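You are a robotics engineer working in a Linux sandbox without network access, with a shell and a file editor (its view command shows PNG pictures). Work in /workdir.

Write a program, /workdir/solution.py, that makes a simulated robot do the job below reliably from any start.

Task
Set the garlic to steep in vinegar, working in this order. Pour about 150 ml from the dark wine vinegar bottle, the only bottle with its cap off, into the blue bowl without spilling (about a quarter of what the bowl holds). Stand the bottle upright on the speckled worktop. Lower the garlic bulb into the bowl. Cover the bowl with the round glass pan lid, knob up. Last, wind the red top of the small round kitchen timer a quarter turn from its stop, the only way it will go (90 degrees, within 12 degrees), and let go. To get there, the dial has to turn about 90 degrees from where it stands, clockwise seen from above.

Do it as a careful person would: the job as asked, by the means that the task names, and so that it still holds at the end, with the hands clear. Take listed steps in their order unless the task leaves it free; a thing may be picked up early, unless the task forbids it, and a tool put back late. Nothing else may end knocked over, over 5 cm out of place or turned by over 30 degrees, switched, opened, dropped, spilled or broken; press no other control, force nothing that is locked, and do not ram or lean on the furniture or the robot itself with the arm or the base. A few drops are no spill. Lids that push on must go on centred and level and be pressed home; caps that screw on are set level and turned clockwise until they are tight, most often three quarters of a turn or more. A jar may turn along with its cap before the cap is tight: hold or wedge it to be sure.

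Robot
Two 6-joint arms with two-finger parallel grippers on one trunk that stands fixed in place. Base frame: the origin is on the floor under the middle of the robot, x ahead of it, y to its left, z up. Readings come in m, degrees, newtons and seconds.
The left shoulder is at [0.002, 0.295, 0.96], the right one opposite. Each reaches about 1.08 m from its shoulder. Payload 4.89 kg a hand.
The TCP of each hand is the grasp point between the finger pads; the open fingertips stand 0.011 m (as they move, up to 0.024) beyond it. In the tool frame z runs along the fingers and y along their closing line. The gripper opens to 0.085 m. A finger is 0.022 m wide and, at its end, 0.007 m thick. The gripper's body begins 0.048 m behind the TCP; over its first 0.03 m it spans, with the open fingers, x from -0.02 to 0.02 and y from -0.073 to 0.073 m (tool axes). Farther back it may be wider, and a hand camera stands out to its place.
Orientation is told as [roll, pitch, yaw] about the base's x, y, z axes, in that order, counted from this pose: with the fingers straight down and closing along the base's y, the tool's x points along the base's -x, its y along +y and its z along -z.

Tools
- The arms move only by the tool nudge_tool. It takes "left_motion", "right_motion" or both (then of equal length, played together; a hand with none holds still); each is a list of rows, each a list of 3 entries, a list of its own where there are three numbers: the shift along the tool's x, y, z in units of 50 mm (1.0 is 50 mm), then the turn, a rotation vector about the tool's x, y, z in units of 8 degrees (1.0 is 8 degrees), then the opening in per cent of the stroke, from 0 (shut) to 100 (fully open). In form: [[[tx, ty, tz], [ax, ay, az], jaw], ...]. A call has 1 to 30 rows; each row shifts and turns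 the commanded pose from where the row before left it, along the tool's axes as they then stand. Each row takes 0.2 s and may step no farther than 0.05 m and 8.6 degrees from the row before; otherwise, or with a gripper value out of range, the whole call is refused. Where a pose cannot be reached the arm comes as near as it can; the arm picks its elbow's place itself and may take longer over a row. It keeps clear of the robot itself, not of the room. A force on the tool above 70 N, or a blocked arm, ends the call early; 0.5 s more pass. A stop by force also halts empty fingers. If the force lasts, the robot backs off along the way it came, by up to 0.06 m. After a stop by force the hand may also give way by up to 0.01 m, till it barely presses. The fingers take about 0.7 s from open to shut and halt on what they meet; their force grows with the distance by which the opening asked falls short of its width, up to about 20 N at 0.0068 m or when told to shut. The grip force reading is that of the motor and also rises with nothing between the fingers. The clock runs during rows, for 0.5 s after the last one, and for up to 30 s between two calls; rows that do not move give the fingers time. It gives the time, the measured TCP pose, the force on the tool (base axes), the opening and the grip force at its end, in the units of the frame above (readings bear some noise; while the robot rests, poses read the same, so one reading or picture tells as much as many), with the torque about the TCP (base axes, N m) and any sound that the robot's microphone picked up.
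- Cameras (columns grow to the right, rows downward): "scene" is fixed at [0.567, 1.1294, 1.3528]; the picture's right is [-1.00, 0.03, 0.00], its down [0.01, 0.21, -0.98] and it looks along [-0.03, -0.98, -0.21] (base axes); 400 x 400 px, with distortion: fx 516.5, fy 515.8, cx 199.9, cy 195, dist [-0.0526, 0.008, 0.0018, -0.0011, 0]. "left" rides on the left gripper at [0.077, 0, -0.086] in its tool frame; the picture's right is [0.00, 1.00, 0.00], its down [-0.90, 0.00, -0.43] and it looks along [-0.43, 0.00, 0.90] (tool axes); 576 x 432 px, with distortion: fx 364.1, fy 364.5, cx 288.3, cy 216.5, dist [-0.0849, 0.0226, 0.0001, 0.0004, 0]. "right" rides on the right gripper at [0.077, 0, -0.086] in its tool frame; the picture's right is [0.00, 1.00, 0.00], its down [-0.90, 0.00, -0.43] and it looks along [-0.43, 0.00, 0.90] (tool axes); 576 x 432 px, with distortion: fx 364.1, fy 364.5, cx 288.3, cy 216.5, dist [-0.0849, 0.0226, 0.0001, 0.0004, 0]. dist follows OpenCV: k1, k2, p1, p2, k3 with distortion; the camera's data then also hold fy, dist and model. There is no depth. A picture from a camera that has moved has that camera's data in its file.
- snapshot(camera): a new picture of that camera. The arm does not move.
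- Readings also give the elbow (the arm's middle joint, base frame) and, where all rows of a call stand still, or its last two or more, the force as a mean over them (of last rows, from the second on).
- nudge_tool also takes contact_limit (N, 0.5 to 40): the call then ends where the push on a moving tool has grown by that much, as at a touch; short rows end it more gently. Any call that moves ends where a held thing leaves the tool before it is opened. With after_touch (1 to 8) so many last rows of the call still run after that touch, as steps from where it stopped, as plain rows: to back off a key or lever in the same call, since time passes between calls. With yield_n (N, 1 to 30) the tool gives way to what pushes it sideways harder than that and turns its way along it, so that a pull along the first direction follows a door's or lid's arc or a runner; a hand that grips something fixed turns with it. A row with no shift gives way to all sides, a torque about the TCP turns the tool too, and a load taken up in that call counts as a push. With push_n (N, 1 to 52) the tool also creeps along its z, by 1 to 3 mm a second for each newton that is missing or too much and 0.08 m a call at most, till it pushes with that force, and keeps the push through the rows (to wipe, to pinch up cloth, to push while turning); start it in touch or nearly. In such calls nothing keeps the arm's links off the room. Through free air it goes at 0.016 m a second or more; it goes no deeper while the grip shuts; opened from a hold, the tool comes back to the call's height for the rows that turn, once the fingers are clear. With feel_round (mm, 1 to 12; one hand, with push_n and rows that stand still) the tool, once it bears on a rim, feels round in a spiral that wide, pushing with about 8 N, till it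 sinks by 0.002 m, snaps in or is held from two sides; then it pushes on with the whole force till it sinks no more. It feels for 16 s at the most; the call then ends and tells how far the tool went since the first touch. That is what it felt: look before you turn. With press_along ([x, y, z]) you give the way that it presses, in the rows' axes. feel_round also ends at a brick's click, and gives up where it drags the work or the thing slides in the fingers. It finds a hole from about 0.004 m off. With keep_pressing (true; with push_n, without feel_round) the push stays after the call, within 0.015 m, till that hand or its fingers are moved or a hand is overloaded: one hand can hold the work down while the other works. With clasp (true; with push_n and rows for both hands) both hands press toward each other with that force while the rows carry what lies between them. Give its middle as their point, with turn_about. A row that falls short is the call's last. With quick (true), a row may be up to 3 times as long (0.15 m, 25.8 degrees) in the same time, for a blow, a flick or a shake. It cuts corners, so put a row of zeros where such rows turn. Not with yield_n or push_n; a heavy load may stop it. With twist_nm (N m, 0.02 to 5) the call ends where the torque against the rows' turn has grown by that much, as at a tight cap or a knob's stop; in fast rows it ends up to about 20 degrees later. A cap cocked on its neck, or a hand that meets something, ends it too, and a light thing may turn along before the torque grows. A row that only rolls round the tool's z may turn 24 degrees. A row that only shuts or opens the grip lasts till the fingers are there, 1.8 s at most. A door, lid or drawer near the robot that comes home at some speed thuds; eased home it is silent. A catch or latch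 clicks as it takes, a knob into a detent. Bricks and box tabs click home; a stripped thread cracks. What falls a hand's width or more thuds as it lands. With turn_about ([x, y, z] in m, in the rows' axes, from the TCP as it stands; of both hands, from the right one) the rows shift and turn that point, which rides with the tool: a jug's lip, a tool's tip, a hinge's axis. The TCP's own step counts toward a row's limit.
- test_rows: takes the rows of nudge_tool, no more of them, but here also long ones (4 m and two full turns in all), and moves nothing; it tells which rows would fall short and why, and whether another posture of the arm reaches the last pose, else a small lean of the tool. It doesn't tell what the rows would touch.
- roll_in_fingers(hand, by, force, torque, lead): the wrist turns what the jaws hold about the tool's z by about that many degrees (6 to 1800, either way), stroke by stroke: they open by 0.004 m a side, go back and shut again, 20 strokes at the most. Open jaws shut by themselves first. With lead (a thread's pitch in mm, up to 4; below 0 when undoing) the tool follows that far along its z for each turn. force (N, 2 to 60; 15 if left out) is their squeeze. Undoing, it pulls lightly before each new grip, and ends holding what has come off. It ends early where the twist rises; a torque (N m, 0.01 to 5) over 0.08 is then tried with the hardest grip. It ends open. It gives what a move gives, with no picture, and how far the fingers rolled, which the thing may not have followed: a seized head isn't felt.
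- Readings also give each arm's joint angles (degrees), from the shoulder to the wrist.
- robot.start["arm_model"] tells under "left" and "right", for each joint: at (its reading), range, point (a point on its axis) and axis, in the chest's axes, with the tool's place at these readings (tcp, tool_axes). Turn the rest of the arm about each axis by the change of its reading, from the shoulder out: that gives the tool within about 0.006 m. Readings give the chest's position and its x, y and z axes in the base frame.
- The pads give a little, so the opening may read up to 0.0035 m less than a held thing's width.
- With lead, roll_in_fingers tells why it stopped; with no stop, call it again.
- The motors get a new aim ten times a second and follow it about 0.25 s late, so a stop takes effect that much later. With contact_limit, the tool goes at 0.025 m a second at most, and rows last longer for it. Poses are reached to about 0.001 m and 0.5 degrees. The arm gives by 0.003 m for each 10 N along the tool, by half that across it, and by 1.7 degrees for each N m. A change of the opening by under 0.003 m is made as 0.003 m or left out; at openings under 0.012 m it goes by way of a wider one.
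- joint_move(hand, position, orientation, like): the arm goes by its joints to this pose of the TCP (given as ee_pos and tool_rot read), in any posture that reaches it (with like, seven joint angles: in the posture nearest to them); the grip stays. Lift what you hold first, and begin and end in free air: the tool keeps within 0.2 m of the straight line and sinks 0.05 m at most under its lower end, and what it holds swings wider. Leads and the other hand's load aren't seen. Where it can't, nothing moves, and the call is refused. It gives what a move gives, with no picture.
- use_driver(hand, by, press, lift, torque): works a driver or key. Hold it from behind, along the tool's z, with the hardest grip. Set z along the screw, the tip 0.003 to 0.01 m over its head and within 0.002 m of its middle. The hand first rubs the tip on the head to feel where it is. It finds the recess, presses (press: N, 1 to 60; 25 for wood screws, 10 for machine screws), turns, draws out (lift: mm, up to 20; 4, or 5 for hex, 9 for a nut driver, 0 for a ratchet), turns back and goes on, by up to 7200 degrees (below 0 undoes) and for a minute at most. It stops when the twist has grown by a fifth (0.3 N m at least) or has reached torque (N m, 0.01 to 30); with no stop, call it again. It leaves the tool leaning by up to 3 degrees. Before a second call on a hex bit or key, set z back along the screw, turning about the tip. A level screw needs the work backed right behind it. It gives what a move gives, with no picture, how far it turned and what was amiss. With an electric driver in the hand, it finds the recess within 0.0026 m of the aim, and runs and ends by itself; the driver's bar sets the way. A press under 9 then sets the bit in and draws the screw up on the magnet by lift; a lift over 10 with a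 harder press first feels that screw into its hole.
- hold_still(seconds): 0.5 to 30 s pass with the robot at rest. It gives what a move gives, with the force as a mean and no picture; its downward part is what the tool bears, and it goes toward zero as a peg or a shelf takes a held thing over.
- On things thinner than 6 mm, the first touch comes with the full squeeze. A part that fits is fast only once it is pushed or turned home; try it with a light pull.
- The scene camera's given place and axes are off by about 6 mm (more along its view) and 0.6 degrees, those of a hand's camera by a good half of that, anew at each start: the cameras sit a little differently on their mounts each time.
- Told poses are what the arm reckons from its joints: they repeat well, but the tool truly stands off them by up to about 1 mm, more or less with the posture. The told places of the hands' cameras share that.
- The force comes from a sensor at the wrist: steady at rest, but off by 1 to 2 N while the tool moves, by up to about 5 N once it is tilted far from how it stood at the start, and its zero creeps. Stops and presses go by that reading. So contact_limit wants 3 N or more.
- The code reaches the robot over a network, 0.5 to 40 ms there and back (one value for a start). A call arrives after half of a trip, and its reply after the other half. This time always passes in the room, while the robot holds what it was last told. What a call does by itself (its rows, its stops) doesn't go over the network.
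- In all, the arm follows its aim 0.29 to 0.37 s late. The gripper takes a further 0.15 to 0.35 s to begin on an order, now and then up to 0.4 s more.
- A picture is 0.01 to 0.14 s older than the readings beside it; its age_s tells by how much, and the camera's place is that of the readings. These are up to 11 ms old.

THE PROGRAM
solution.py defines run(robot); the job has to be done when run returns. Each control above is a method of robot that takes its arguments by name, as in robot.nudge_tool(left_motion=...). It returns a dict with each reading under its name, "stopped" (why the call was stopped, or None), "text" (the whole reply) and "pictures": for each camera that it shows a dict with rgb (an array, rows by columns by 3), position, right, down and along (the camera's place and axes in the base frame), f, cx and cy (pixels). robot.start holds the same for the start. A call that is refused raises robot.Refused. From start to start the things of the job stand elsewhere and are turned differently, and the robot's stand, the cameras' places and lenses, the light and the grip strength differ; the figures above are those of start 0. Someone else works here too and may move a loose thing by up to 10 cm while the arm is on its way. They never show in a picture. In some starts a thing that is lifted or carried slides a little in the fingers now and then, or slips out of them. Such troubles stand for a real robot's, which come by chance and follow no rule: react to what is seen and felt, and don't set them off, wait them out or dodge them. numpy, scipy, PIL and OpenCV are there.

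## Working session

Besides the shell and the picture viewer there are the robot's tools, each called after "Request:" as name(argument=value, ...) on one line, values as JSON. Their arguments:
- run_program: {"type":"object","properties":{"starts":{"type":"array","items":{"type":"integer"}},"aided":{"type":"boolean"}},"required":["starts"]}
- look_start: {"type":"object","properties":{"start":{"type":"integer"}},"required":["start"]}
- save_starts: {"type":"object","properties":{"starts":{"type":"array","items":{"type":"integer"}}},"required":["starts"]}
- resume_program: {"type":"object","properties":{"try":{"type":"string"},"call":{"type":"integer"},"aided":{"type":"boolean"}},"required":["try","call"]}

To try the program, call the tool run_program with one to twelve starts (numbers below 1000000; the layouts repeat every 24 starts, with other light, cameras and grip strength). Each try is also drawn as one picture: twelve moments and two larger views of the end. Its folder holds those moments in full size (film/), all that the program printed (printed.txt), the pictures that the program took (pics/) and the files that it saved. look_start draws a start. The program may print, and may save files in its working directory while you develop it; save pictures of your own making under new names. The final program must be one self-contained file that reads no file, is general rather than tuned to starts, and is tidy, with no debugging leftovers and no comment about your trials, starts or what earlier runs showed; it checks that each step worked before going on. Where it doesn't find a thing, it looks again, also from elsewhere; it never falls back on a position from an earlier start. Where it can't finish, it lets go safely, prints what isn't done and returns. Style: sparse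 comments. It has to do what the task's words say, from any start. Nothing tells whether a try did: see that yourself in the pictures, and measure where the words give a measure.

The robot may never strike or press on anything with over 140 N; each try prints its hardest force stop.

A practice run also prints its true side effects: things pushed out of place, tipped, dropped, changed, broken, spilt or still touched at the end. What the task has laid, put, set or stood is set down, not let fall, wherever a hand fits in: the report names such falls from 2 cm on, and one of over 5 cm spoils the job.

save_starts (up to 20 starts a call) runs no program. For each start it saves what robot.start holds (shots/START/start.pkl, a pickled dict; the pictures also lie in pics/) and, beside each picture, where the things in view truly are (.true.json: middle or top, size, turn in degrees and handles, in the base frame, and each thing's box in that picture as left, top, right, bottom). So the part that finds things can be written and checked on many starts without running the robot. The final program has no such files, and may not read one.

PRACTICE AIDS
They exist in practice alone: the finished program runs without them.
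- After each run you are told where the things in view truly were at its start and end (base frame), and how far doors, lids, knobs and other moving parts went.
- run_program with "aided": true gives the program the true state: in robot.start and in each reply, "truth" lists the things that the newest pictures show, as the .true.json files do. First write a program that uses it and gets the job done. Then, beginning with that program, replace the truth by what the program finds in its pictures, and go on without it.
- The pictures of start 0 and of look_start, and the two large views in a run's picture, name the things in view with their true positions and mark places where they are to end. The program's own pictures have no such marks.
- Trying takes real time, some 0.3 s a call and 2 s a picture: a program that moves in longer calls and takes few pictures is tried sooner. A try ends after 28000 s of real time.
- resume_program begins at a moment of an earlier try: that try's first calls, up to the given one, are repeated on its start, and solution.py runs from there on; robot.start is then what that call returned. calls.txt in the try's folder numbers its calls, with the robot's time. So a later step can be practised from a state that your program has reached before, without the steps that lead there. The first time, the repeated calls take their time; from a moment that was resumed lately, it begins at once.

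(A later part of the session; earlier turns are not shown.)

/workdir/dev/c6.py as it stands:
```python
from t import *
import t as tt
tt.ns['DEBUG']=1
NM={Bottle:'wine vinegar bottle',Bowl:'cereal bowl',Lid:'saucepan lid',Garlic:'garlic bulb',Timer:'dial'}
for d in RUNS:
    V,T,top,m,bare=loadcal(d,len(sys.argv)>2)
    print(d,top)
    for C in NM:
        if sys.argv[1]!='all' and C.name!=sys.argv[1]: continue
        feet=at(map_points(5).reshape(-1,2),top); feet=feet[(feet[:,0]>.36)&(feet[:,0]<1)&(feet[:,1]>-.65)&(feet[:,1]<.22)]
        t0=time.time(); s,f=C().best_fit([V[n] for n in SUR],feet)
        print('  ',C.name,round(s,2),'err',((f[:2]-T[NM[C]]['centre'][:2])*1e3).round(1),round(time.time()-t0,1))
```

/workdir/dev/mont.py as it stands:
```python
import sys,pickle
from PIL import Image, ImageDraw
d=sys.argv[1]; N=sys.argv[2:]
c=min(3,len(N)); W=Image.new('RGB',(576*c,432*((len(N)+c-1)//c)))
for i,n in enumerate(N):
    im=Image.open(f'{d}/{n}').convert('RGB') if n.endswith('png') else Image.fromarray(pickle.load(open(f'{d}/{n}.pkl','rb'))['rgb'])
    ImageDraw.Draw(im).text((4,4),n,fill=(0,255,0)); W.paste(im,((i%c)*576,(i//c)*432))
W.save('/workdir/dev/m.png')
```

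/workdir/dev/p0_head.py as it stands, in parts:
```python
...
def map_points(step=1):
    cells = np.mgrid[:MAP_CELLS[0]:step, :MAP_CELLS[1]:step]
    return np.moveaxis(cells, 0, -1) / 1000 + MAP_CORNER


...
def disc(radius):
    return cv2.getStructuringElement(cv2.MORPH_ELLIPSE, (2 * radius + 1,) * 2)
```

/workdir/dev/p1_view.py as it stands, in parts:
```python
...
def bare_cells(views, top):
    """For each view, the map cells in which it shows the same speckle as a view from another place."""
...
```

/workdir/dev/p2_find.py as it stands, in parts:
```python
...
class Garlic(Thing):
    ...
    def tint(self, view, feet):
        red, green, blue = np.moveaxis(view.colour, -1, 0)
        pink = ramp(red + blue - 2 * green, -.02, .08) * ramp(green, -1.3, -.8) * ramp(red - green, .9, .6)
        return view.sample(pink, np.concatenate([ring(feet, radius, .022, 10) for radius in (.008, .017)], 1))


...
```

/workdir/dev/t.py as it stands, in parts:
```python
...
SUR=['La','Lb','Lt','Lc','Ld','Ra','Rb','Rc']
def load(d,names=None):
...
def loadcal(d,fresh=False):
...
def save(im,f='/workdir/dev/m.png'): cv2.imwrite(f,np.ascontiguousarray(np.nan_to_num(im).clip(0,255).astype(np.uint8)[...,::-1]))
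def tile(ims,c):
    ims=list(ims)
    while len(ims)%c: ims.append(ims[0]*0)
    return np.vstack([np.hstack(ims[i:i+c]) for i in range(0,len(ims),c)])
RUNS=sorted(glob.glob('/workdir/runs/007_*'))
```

View /workdir/dev/m.png

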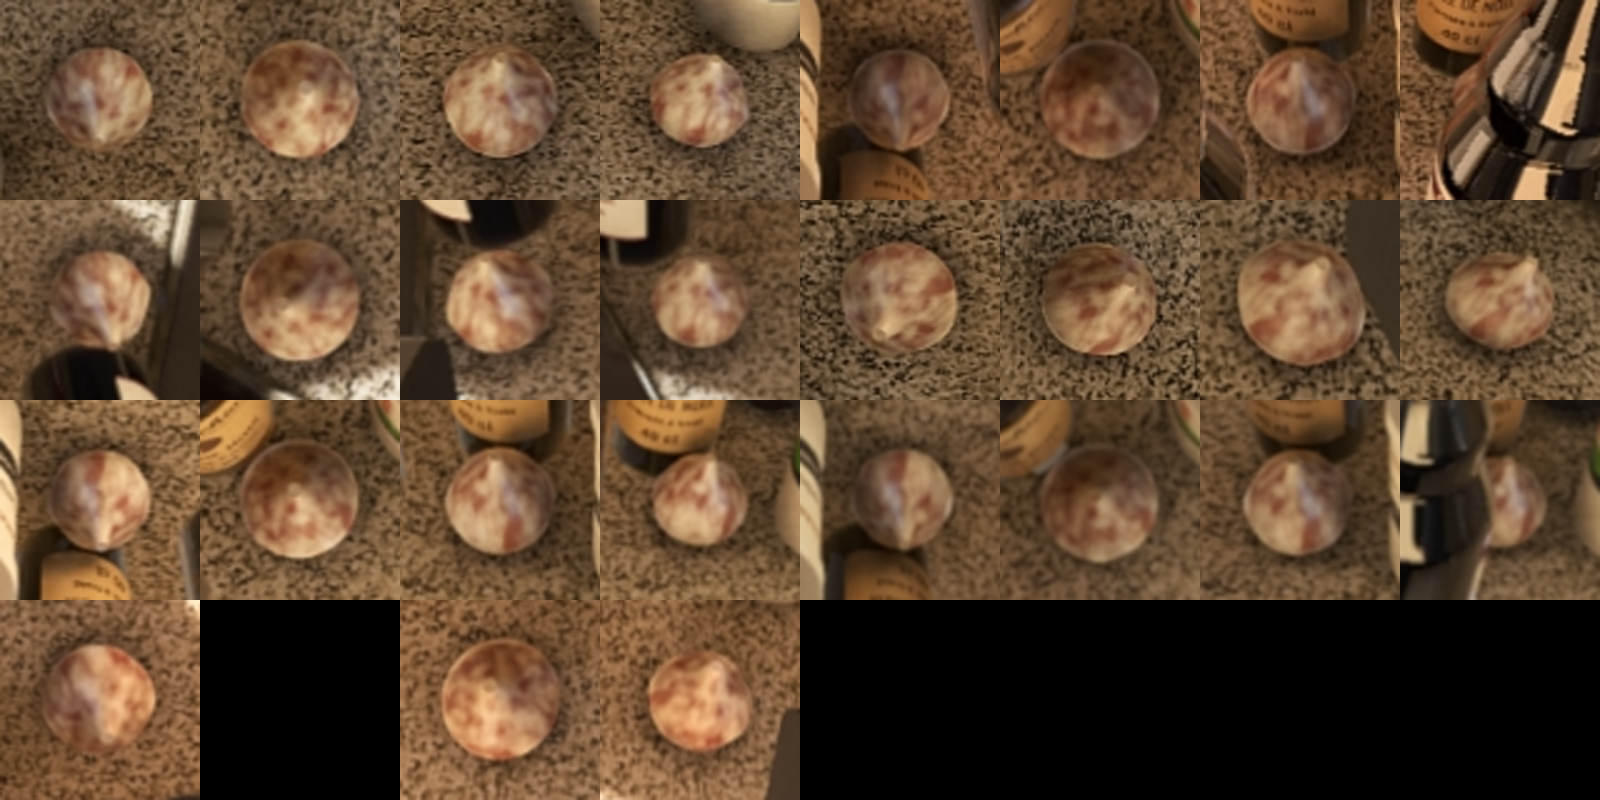

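```bash
cd /workdir/dev; sed -i 's/pink = ramp(red + blue - 2 \* green, -.02, .08) \* ramp(green, -1.3, -.8) \* ramp(red - green, .9, .6)/pink = ramp(red + blue - 2 * green, -.04, .06) * ramp(green, -1.1, -.7) * ramp(red - green, .4, .25)/' p2_find.py
cat > p3_room.py <<'E'


# The room

class Room:
    """The space over the worktop that the cameras have seen to be free."""

    CELL, LAYER, LAYERS = 3, .012, 32
    HEADROOM = .63

    def __init__(self, views, top, things):
        self.top = top
        shown = bare_cells(views, top)
        self.bare = shown.sum(0) > 2
        rows, columns = np.nonzero(cv2.morphologyEx(self.bare.astype(np.uint8), cv2.MORPH_OPEN, disc(12)))
        front, left = int(np.percentile(rows, .3)), int(np.percentile(columns, 99.7))
        self.worktop = np.zeros(MAP_CELLS, bool)
        self.worktop[front:, :left] = True
        solid = self.worktop & ~cv2.morphologyEx(shown.max(0), cv2.MORPH_OPEN, disc(3)).astype(bool)
        solid[:front + 12] = solid[:, left - 12:] = False
        cells = at(map_points(), top)
        for thing in things:
            covered = np.linalg.norm(cells - thing.foot, axis=-1) < max(thing.radii) + .005
            self.bare |= covered
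            solid &= ~covered
        self.bare &= self.worktop
        layers = []
        for height in np.arange(self.LAYERS) * self.LAYER:
            for view, mask in zip(views, shown):
                solid &= ~self.seen_through(view, mask, height)
            layer = cv2.morphologyEx(solid.astype(np.uint8), cv2.MORPH_OPEN, disc(4))
            layers.append(cv2.dilate(cv2.morphologyEx(layer, cv2.MORPH_CLOSE, disc(5)), disc(3))[::self.CELL, ::self.CELL])
        solid = np.dstack(layers[:1] + layers[:-1]) > 0
        spacing = (self.CELL / 1000, self.CELL / 1000, self.LAYER)
        self.distance = (ndimage.distance_transform_edt(~solid, spacing)
                         - ndimage.distance_transform_edt(solid, spacing)).astype(np.float32)

    def seen_through(self, view, mask, height):
        """The cells at this height behind which the view shows bare worktop."""
        eye = view.position[2] - self.top
        if height > eye - .03:
            return np.zeros(MAP_CELLS, bool)
        scale = eye / (eye - height)
        row, column = (view.position[:2] - MAP_CORNER) * 1000 * (1 - scale)
        spread = np.array([[scale, 0, column], [0, scale, row]])
        return cv2.warpAffine(mask, spread, MAP_CELLS[::-1], flags=cv2.INTER_NEAREST | cv2.WARP_INVERSE_MAP) > 0

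    def gap(self, points):
        """The distance of points from all but the things of the job."""
        index = (points - at(MAP_CORNER, self.top)) / (self.CELL / 1000, self.CELL / 1000, self.LAYER)
        gap = ndimage.map_coordinates(self.distance, np.moveaxis(index, -1, 0), order=1, mode='nearest')
        height = points[..., 2] - self.top
        return np.minimum.reduce([np.maximum(gap, height - self.LAYER * self.LAYERS), height + .02, self.HEADROOM - height])
E
cat > c10.py <<'E'
from t import *
NM={Bottle:'wine vinegar bottle',Bowl:'cereal bowl',Lid:'saucepan lid',Garlic:'garlic bulb',Timer:'dial'}
ims=[]
for d in RUNS:
    V,T,top,m,bare=loadcal(d); th=[]
    for C in NM: c=C(); c.foot=at(T[NM[C]]['centre'],top); th.append(c)
    t0=time.time(); R=Room([V[n] for n in SUR],top,th); print(time.time()-t0)
    H=(R.distance<0).sum(2)*R.LAYER
    im=cv2.applyColorMap((H/.39*255).astype(np.uint8),cv2.COLORMAP_TURBO)[...,::-1].copy(); im[H==0]=40; im[(H==0)&R.bare[::3,::3]]=110
    im=cv2.resize(im,None,fx=2,fy=2,interpolation=cv2.INTER_NEAREST)
    for n,r in [('garlic bulb',26),('wine vinegar bottle',39),('bicarbonate tub',36),('walnut oil bottle',31),('cider vinegar bottle',28),('cereal bowl',75),('saucepan lid',90),('dial',31)]:
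        if n in T: c=((np.array(T[n]['centre'][:2])-MAP_CORNER)*1000/1.5).round().astype(int); cv2.circle(im,(int(c[1]),int(c[0])),int(r/1.5),(255,255,255),1)
    ims.append(im[40:500,40:640])
save(tile(ims,3))
E
python3 c10.py; python3 c6.py garlic | grep -v runs
```

```text
1.587099552154541
1.4940829277038574
1.445009708404541
1.402207612991333
1.516625165939331
1.5011870861053467
      garlic [ 0.7219 -0.0128  0.9441] 0.7 0.78
      garlic [0.3712 0.1061 0.9441] 0.16 0.95
      garlic [ 0.3696 -0.0305  0.9441] 0.07 0.7
   garlic 0.55 err [ 0.9 -0.8] 0.9
      garlic [0.7626 0.0239 0.9441] 0.44 0.67
      garlic [ 0.3593 -0.1111  0.9441] 0.15 0.76
      garlic [ 0.3585 -0.0688  0.9441] 0.16 0.62
   garlic 0.29 err [ 0.6 -1.1] 0.9
      garlic [0.7924 0.1143 0.944 ] 0.71 0.79
      garlic [0.7788 0.1158 0.944 ] 0.27 0.73
      garlic [0.7958 0.1259 0.944 ] 0.18 0.67
   garlic 0.56 err [0.4 0.3] 0.9
      garlic [ 0.6307 -0.1189  0.9441] 0.58 0.72
      garlic [0.4485 0.1997 0.9441] 0.22 0.82
      garlic [0.763  0.1162 0.9441] 0.29 0.54
   garlic 0.42 err [ 0.7 -0.9] 0.9
      garlic [0.7631 0.0242 0.9443] 0.78 0.75
      garlic [ 0.3589 -0.1162  0.9443] 0.18 0.81
      garlic [0.4485 0.2011 0.9443] 0.22 0.56
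   garlic 0.58 err [ 1.1 -0.8] 0.9
      garlic [0.7619 0.0254 0.9458] 0.54 0.69
      garlic [0.6127 0.1355 0.9458] 0.22 0.55
      garlic [0.4485 0.2001 0.9458] 0.22 0.72
   garlic 0.37 err [-0.1  0.4] 1.0
```

View /workdir/dev/m.png

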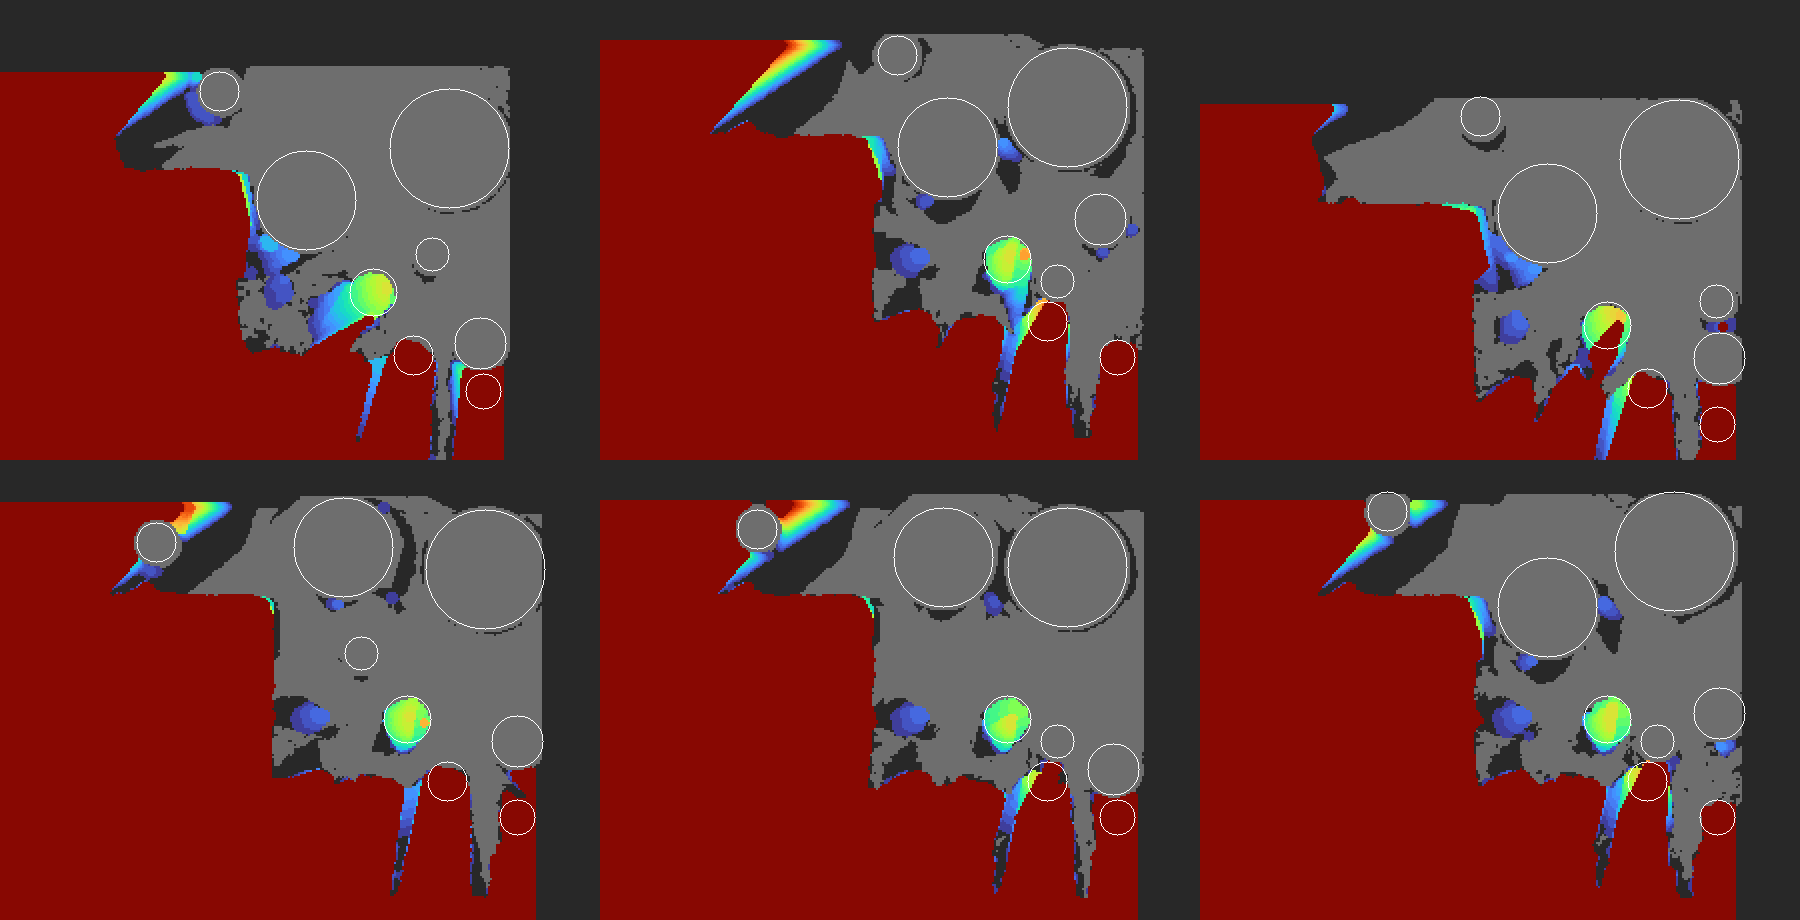

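```bash
cd /workdir; sed -n '/^def run/,$p' runs/005_start2/solution.py; cat dev/prof.py; python3 dev/mont.py runs/006_start1 t1 t2 t-45 t5 t6 l3 l4 g1 g3
```

```text
def run(robot):
    np.set_printoptions(precision=4,suppress=True,linewidth=150)
    b=Bot(robot); K=Kin(robot.start,'left')
    T={t['name']:t for t in robot.start['truth']}
    bot=np.array(T['wine vinegar bottle']['centre']); bowl=np.array(T['cereal bowl']['centre'])
    b.move('right',[bowl[0]-.08,bowl[1]-.07,1.24]); b.snap('right','e')
    b.move('left',[.45,.22,1.25])
    R=aim(-25,20); g=np.r_[bot[:2],1.043]; d=np.array([np.cos(np.radians(-25)),np.sin(np.radians(-25)),0])
    p=g-d*.2+[0,0,.15]
    q=K.ik(p,R,[20,10,100,25,-70,0]); print(q)
    b.last=robot.joint_move(hand='left',position=list(p),orientation=list(rpy_of(R)),like=[q[0],q[1],0,*q[2:]])
    b.snap('left','b0')
    b.move('left',g-R[:,2]*.12,R); b.snap('left','b1')
    b.move('left',g-d*.002,R,step=.02); b.snap('left','b2')
    def hold(tag,s=1):
        r=b.last=robot.hold_still(seconds=s); print(tag,r['time'],r['left_contact_force'],r['left_moment'],r['left_opening'],r['left_finger_force'],r['left_ee_pos'],r['stopped'], [l for l in r['text'].split('\n') if 'sound' in l or 'hear' in l])
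    hold('pre')
    b.path('left',[b.pose('left')],jaw=0); hold('grip'); b.snap('left','b3')
    p0,Rg=b.pose('left'); foot=Rg.T@(np.r_[bot[:2],.945]-p0)
    b.move('left',p0+[0,0,.02],R,step=.01); hold('lift')
    b.move('left',p0+[-.03,.02,.09],R,step=.02); hold('lift2'); b.snap('left','b4')
    hd=-25; Y=rv([0,0,np.radians(hd+25)]); ax=np.array([np.cos(np.radians(hd)),np.sin(np.radians(hd)),0]); u=np.array([ax[1],-ax[0],0])
    def pose(th):
        B=rv(ax*np.radians(th)); Rt=B@Y@R
        lip=Rt@foot+B@(np.array([0,0,.253])+u*.012)
        low=min((Rt@foot+B@(u*.039))[2], min((Rt@np.array([x,y,z]))[2] for x in(-.02,.02) for y in (-.073,.073) for z in (-.048,-.078)))
        pos=np.r_[bowl[:2],0]-u*(.015+.12*max(0,1-th/50))-lip; pos[2]=1.013-low
        return pos,Rt,pos+lip
    b.move('left',*pose(0)[:2],step=.025); hold('up'); hold('up'); b.snap('right','r_0')
    b.path('left',[pose(t)[:2] for t in np.linspace(0,58,25)[1:]]); hold("58")
    for th in range(60,88,2):
        b.path('left',[pose(t)[:2] for t in (th-1,th)]); b.snap('right',f'r_{th}a')
        if th in (74,): b.snap('scene','s'); b.snap('left','l74')
        hold(f'th {th} {pose(th)[2]}',2); b.snap('right',f'r_{th}')
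    for th in (76,66,56):
        b.path('left',[pose(t)[:2] for t in np.linspace(th+10,th,6)]); hold(f'back {th}',2)
    b.path('left',[pose(t)[:2] for t in np.linspace(56,0,25)[1:]]); hold('up'); hold('up'); b.snap('right','r_end'); b.snap('left','b5')
    b.move('left',p0+[-.03,.02,.09],R,step=.025); hold('lift2')
    b.move('left',p0+[0,0,.02],R,step=.02); hold('lift')
    b.move('left',p0+[0,0,-.005],R,step=.004,contact_limit=5); hold('down')
    b.path('left',[b.pose('left')],jaw=100); hold('open')
    b.move('left',g-R[:,2]*.12,R,step=.02)
import sys; sys.path.insert(0,'/workdir/dev')
from vis import *
from scipy.optimize import least_squares
from scipy.ndimage import map_coordinates, gaussian_filter
np.set_printoptions(precision=4,suppress=True)
d='/workdir/runs/005_start2/'
p=load(d+'r_0.pkl'); c=np.array([.541,-.128])
im=ortho(p,[c[0]-.1,c[1]-.1,1.013],[0,1,0],[1,0,0],600,600,1/3000)
ims=[grid(im,75)]
for n in ['r_82','r_end']:
    ims.append(ortho(load(d+n+'.pkl'),[c[0]-.1,c[1]-.1,1.013],[0,1,0],[1,0,0],600,600,1/3000))
e=p['rgb'].astype(float).sum(2)
for n in ['r_74','r_76a','r_76','r_78a','r_78','r_80a','r_80','r_82a','r_82','r_84a','r_84','r_86a','r_86','r_end']:
    q=load(d+n+'.pkl'); g=q['rgb'].astype(float).sum(2)/e
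    rim=proj(q,np.c_[c[0]+.072*np.cos(np.linspace(0,6.28,50)),c[1]+.072*np.sin(np.linspace(0,6.28,50)),np.full(50,1.013)])
    M=np.zeros(g.shape,np.uint8); cv2.fillPoly(M,[rim.astype(np.int32)],1)
    m=((g<.55)&(M>0)).astype(np.uint8); m=cv2.morphologyEx(m,cv2.MORPH_CLOSE,np.ones((3,3))); m=cv2.morphologyEx(m,cv2.MORPH_OPEN,cv2.getStructuringElement(cv2.MORPH_ELLIPSE,(11,11)))
    cs=cv2.findContours(m,cv2.RETR_EXTERNAL,cv2.CHAIN_APPROX_NONE)[0]
    if not cs: print(n,'none'); continue
    uv=max(cs,key=len)[:,0].astype(float); uv+=.5*(uv-uv.mean(0))/np.linalg.norm(uv-uv.mean(0),axis=1)[:,None]
    X=onplane(q,uv,[0,0,1],1.013)[:,:2]
    s=least_squares(lambda a:np.linalg.norm(X-a[:2],axis=1)-a[2],[*X.mean(0),.03],loss='soft_l1',f_scale=.0005)
    print(n,q['state']['time'],s.x,np.std(s.fun))
print(p['position'])
save('/workdir/dev/m.png',np.hstack(ims))
```

View /workdir/dev/m.png

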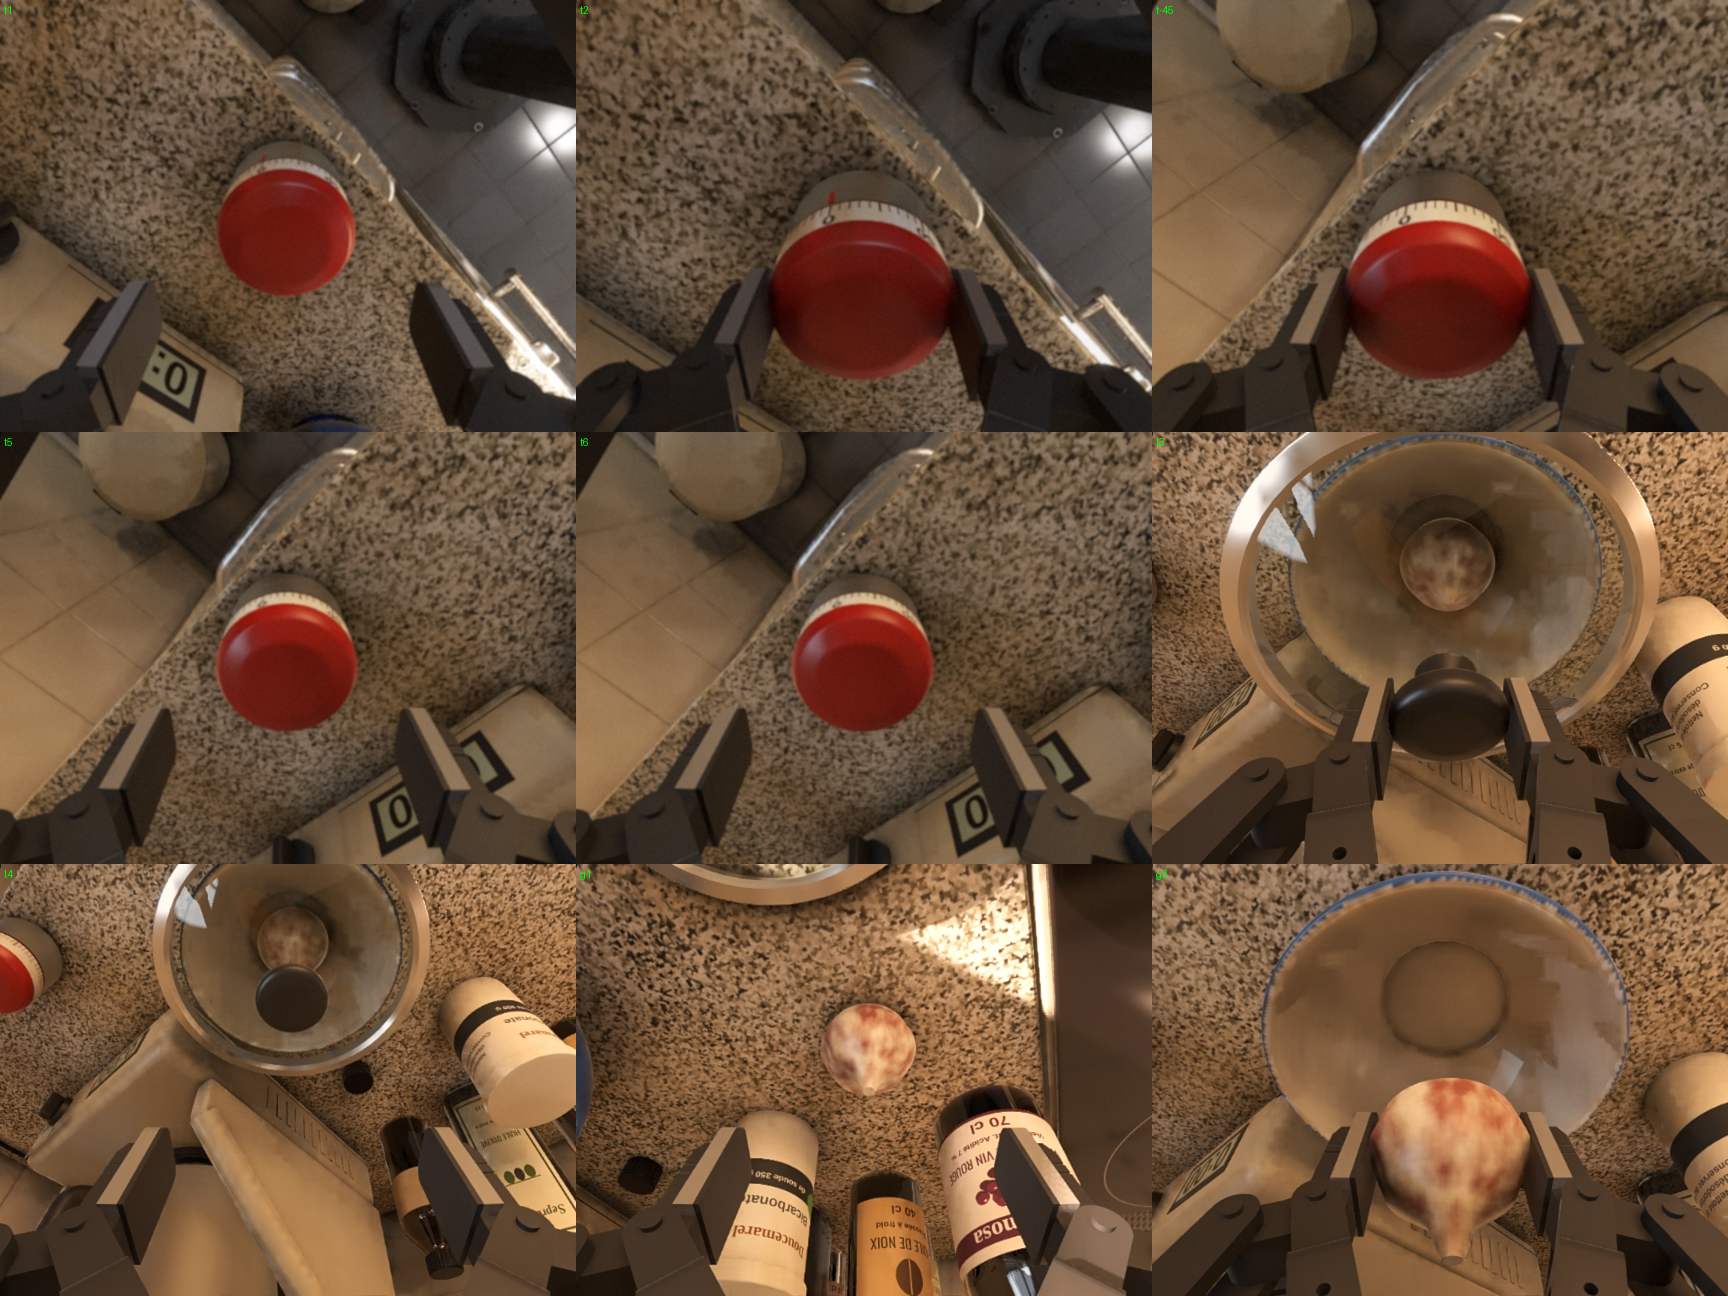

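```bash
cd /workdir; cat > dev/lay.py <<'E'
import json,glob
def layout(s):
    T={}
    for f in glob.glob(f'/workdir/shots/{s}/pics/*.true.json')+glob.glob(f'/workdir/shots/{s+24}/pics/*.true.json'):
        d=json.load(open(f)); d=d if isinstance(d,list) else d.get('things',d)
        for t in d: T.setdefault(t['name'],t)
    return T
if __name__=='__main__':
    for s in range(24):
        T=layout(s); o=f'{s:2d}'
        for n in ['wine vinegar bottle','cereal bowl','saucepan lid','garlic bulb','kitchen timer','bicarbonate tub']:
            t=T.get(n); o+=f" {n.split()[-1]} "+(f"{t['centre'][0]:.3f},{t['centre'][1]:.3f}" if t else '?')
            if t and n=='kitchen timer': o+=' yaw '+str([v for k,v in t.items() if 'turn' in k or 'yaw' in k])
        print(o)
    print(T.get('kitchen timer'), T.get('dial'))
E
python3 dev/lay.py
```

```text
 0 bottle 0.784,0.111 bowl 0.560,-0.140 lid 0.500,0.040 bulb 0.690,0.128 timer 0.422,-0.262 yaw [-165.0] tub 0.728,-0.050
 1 bottle 0.759,0.110 bowl 0.560,-0.140 lid 0.486,0.070 bulb 0.657,0.054 timer 0.423,-0.326 yaw [-25.0] tub ?
 2 bottle 0.804,0.110 bowl 0.541,-0.128 lid 0.564,0.069 bulb 0.704,0.075 timer 0.481,-0.457 yaw [-172.0] tub ?
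 3 bottle 0.804,0.110 bowl 0.485,-0.145 lid 0.500,0.040 bulb 0.762,0.025 timer 0.443,-0.424 yaw [-179.0] tub ?
 4 bottle 0.804,0.110 bowl 0.560,-0.140 lid 0.545,0.063 bulb 0.709,0.118 timer 0.451,-0.305 yaw [-49.0] tub 0.728,-0.050
 5 bottle 0.720,0.119 bowl 0.560,-0.140 lid 0.477,0.051 bulb 0.762,0.025 timer 0.417,-0.380 yaw [50.0] tub ?
 6 bottle 0.804,0.110 bowl 0.571,-0.143 lid 0.467,0.063 bulb 0.762,0.025 timer 0.490,-0.305 yaw [-177.0] tub ?
 7 bottle 0.804,0.110 bowl 0.516,-0.149 lid 0.500,0.040 bulb 0.659,0.062 timer 0.439,-0.333 yaw [54.0] tub 0.728,-0.050
 8 bottle 0.752,0.117 bowl 0.538,-0.148 lid 0.513,0.070 bulb 0.762,0.025 timer 0.412,-0.437 yaw [74.0] tub ?
 9 bottle 0.779,0.115 bowl 0.560,-0.140 lid 0.492,0.062 bulb 0.762,0.025 timer 0.479,-0.396 yaw [179.0] tub ?
10 bottle 0.854,0.060 bowl 0.640,-0.201 lid 0.562,0.013 bulb 0.721,-0.012 timer 0.477,-0.331 yaw [170.0] tub ?
11 bottle 0.804,0.110 bowl 0.560,-0.140 lid 0.531,0.068 bulb 0.762,0.025 timer 0.416,-0.419 yaw [111.0] tub ?
12 bottle 0.669,0.090 bowl 0.560,-0.140 lid 0.500,0.040 bulb 0.762,0.025 timer 0.423,-0.215 yaw [117.0] tub 0.728,-0.050
13 bottle 0.804,0.110 bowl 0.560,-0.140 lid 0.500,0.040 bulb 0.671,0.083 timer 0.488,-0.292 yaw [-98.0] tub ?
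14 bottle 0.804,0.060 bowl 0.560,-0.190 lid 0.490,-0.004 bulb 0.698,0.047 timer 0.426,-0.331 yaw [-27.0] tub ?
15 bottle 0.877,0.118 bowl 0.660,-0.140 lid 0.578,0.058 bulb 0.792,0.114 timer 0.514,-0.240 yaw [-11.0] tub ?
16 bottle 0.870,0.114 bowl 0.685,-0.143 lid 0.600,0.040 bulb 0.739,0.002 timer ? tub ?
17 bottle 0.804,0.110 bowl 0.560,-0.140 lid 0.500,0.068 bulb 0.650,0.082 timer 0.427,-0.239 yaw [-20.0] tub ?
18 bottle 0.762,0.116 bowl 0.471,-0.146 lid 0.503,0.068 bulb 0.630,-0.118 timer 0.463,-0.426 yaw [147.0] tub ?
19 bottle 0.782,0.066 bowl 0.560,-0.190 lid 0.500,-0.010 bulb 0.670,0.033 timer 0.430,-0.282 yaw [110.0] tub ?
20 bottle 0.804,0.110 bowl 0.514,-0.130 lid 0.469,0.058 bulb 0.640,0.099 timer 0.421,-0.284 yaw [-100.0] tub ?
21 bottle 0.854,0.110 bowl 0.561,-0.134 lid 0.567,0.071 bulb 0.812,0.025 timer 0.513,-0.362 yaw [-65.0] tub ?
22 bottle 0.804,0.110 bowl 0.560,-0.140 lid 0.488,0.071 bulb 0.701,0.090 timer 0.416,-0.247 yaw [-67.0] tub 0.728,-0.050
23 bottle 0.743,0.068 bowl 0.560,-0.190 lid 0.500,-0.010 bulb 0.651,0.011 timer 0.431,-0.345 yaw [29.0] tub ?
{'name': 'kitchen timer', 'centre': [0.431, -0.345, 0.962], 'size': [0.062, 0.062, 0.034], 'yaw': 29.0, 'tilt': 0, 'foot_top_z': [0.945, 0.979], 'box': [219, 205, 241, 220]} {'name': 'dial', 'centre': [0.431, -0.345, 0.993], 'moves': 'turns', 'axis': [0.0, 0.0, -1.0], 'pivot': [0.431, -0.345, 0.984], 'now': 0.0, 'shut_open': [0.0, 355.0], 'box': [219, 194, 241, 209]}
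```

```bash
cd /workdir; python3 - <<'E'
import pickle,numpy as np
np.set_printoptions(precision=3,suppress=True,linewidth=150)
s=pickle.load(open('shots/0/start.pkl','rb'))
print(list(s)); 
for h in('left','right'):
    m=s['arm_model'][h]
    for k,v in m.items(): print(h,k,np.array(v).tolist() if k!='note' else v)
print({k:(type(v).__name__) for k,v in s['pictures']['left'].items()})
E
sed -n 1,12p runs/006_start1/calls.txt | cut -c1-250; grep -n "stop\|STOP" runs/006_start1/printed.txt | head; grep -n "lid\|knob" runs/006_start1/printed.txt | head
```

```text
['stopped', 'text', 'time', 'left_ee_pos', 'left_tool_rot', 'left_contact_force', 'left_moment', 'left_opening', 'left_finger_force', 'left_joint angles', 'left_elbow', 'right_ee_pos', 'right_tool_rot', 'right_contact_force', 'right_moment', 'right_opening', 'right_finger_force', 'right_joint angles', 'right_elbow', 'chest position', 'chest axes', 'pictures', 'arm_model']
left at [24.84, -9.17, 0.0, 78.64, 69.36, 89.92, 24.98]
left range [[-170.0, 170.0], [-95.0, 112.0], [0.0, 0.0], [2.0, 164.0], [-66.0, 273.0], [-170.0, 170.0], [-175.0, 175.0]]
left point [[0.06, 0.42, 0.0], [0.002, 0.2948, 0.0], [0.002, 0.2948, 0.0], [-0.0044, 0.4421, 0.4196], [0.3287, 0.2879, 0.557], [0.2753, 0.1726, 0.557], [0.3658, 0.1306, 0.4569]]
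left axis [[0.0, 0.0, -1.0], [0.4202, 0.9074, 0.0], [0.0, 0.0, 0.0], [0.4202, 0.9074, 0.0], [-0.4202, -0.9074, 0.0], [0.9074, -0.4202, -0.0019], [0.0023, 0.0004, 1.0]]
left slides [False, False, False, False, False, False, False]
left tcp [0.3655, 0.1305, 0.3148]
left tool_axes [[-1.0, -0.0023, 0.0023], [-0.0023, 1.0, -0.0004], [-0.0023, -0.0004, -1.0]]
right at [20.01, -12.48, 0.0, 74.69, 62.27, 89.91, 20.04]
right range [[-170.0, 170.0], [-95.0, 112.0], [0.0, 0.0], [2.0, 164.0], [-66.0, 273.0], [-170.0, 170.0], [-175.0, 175.0]]
right point [[0.06, -0.42, 0.0], [0.0128, -0.2903, 0.0], [0.0128, -0.2903, 0.0], [-0.0287, -0.4448, 0.415], [0.2972, -0.3262, 0.5977], [0.2538, -0.2068, 0.5977], [0.3478, -0.1725, 0.4978]]
right axis [[0.0, 0.0, 1.0], [-0.3421, 0.9397, 0.0], [0.0, 0.0, 0.0], [-0.3421, 0.9397, 0.0], [0.3421, -0.9397, 0.0], [-0.9397, -0.3421, -0.001], [0.0004, 0.0018, -1.0]]
right slides [False, False, False, False, False, False, False]
right tcp [0.3478, -0.1722, 0.3557]
right tool_axes [[-1.0, 0.0006, -0.0004], [0.0006, 1.0, 0.0018], [0.0004, 0.0018, -1.0]]
{'position': 'ndarray', 'right': 'ndarray', 'down': 'ndarray', 'along': 'ndarray', 'f': 'float', 'cx': 'float', 'cy': 'float', 'fy': 'float', 'dist': 'ndarray', 'model': 'str', 'age_s': 'float', 'rgb': 'ndarray'}
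1 2.1 s nudge_tool
2 2.1 s snapshot
3 4.9 s nudge_tool
4 4.9 s snapshot
5 6.6 s nudge_tool
6 6.7 s snapshot
7 8.9 s nudge_tool
8 9.0 s snapshot
9 11.5 s nudge_tool
10 11.5 s snapshot
11 14.2 s nudge_tool
12 18.1 s joint_move
33:STOP stopped in row 11 (left hand): the force on the tool changed by as much as was asked; the commanded pose now lies on the row's line, as far along as the tool got
51:STOP stopped in row 7 (left hand): the force on the tool changed by as much as was asked; the commanded pose now lies on the row's line, as far along as the tool got
56:{'name': 'saucepan lid', 'centre': [0.56, -0.14, 1.042], 'size': [0.18, 0.18, 0.058], 'yaw': -159.0, 'tilt': 0, 'foot_top_z': [1.013, 1.071], 'handles': [[0.56, -0.14, 1.065]]} {'name': 'garlic bulb', 'centre': [0.561, -0.139, 0.981], 'size': [0.054, 0.051, 0.056], 'yaw': 136.0, 'tilt': 0, 'foot_top_z': [0.953, 1.009]}
```

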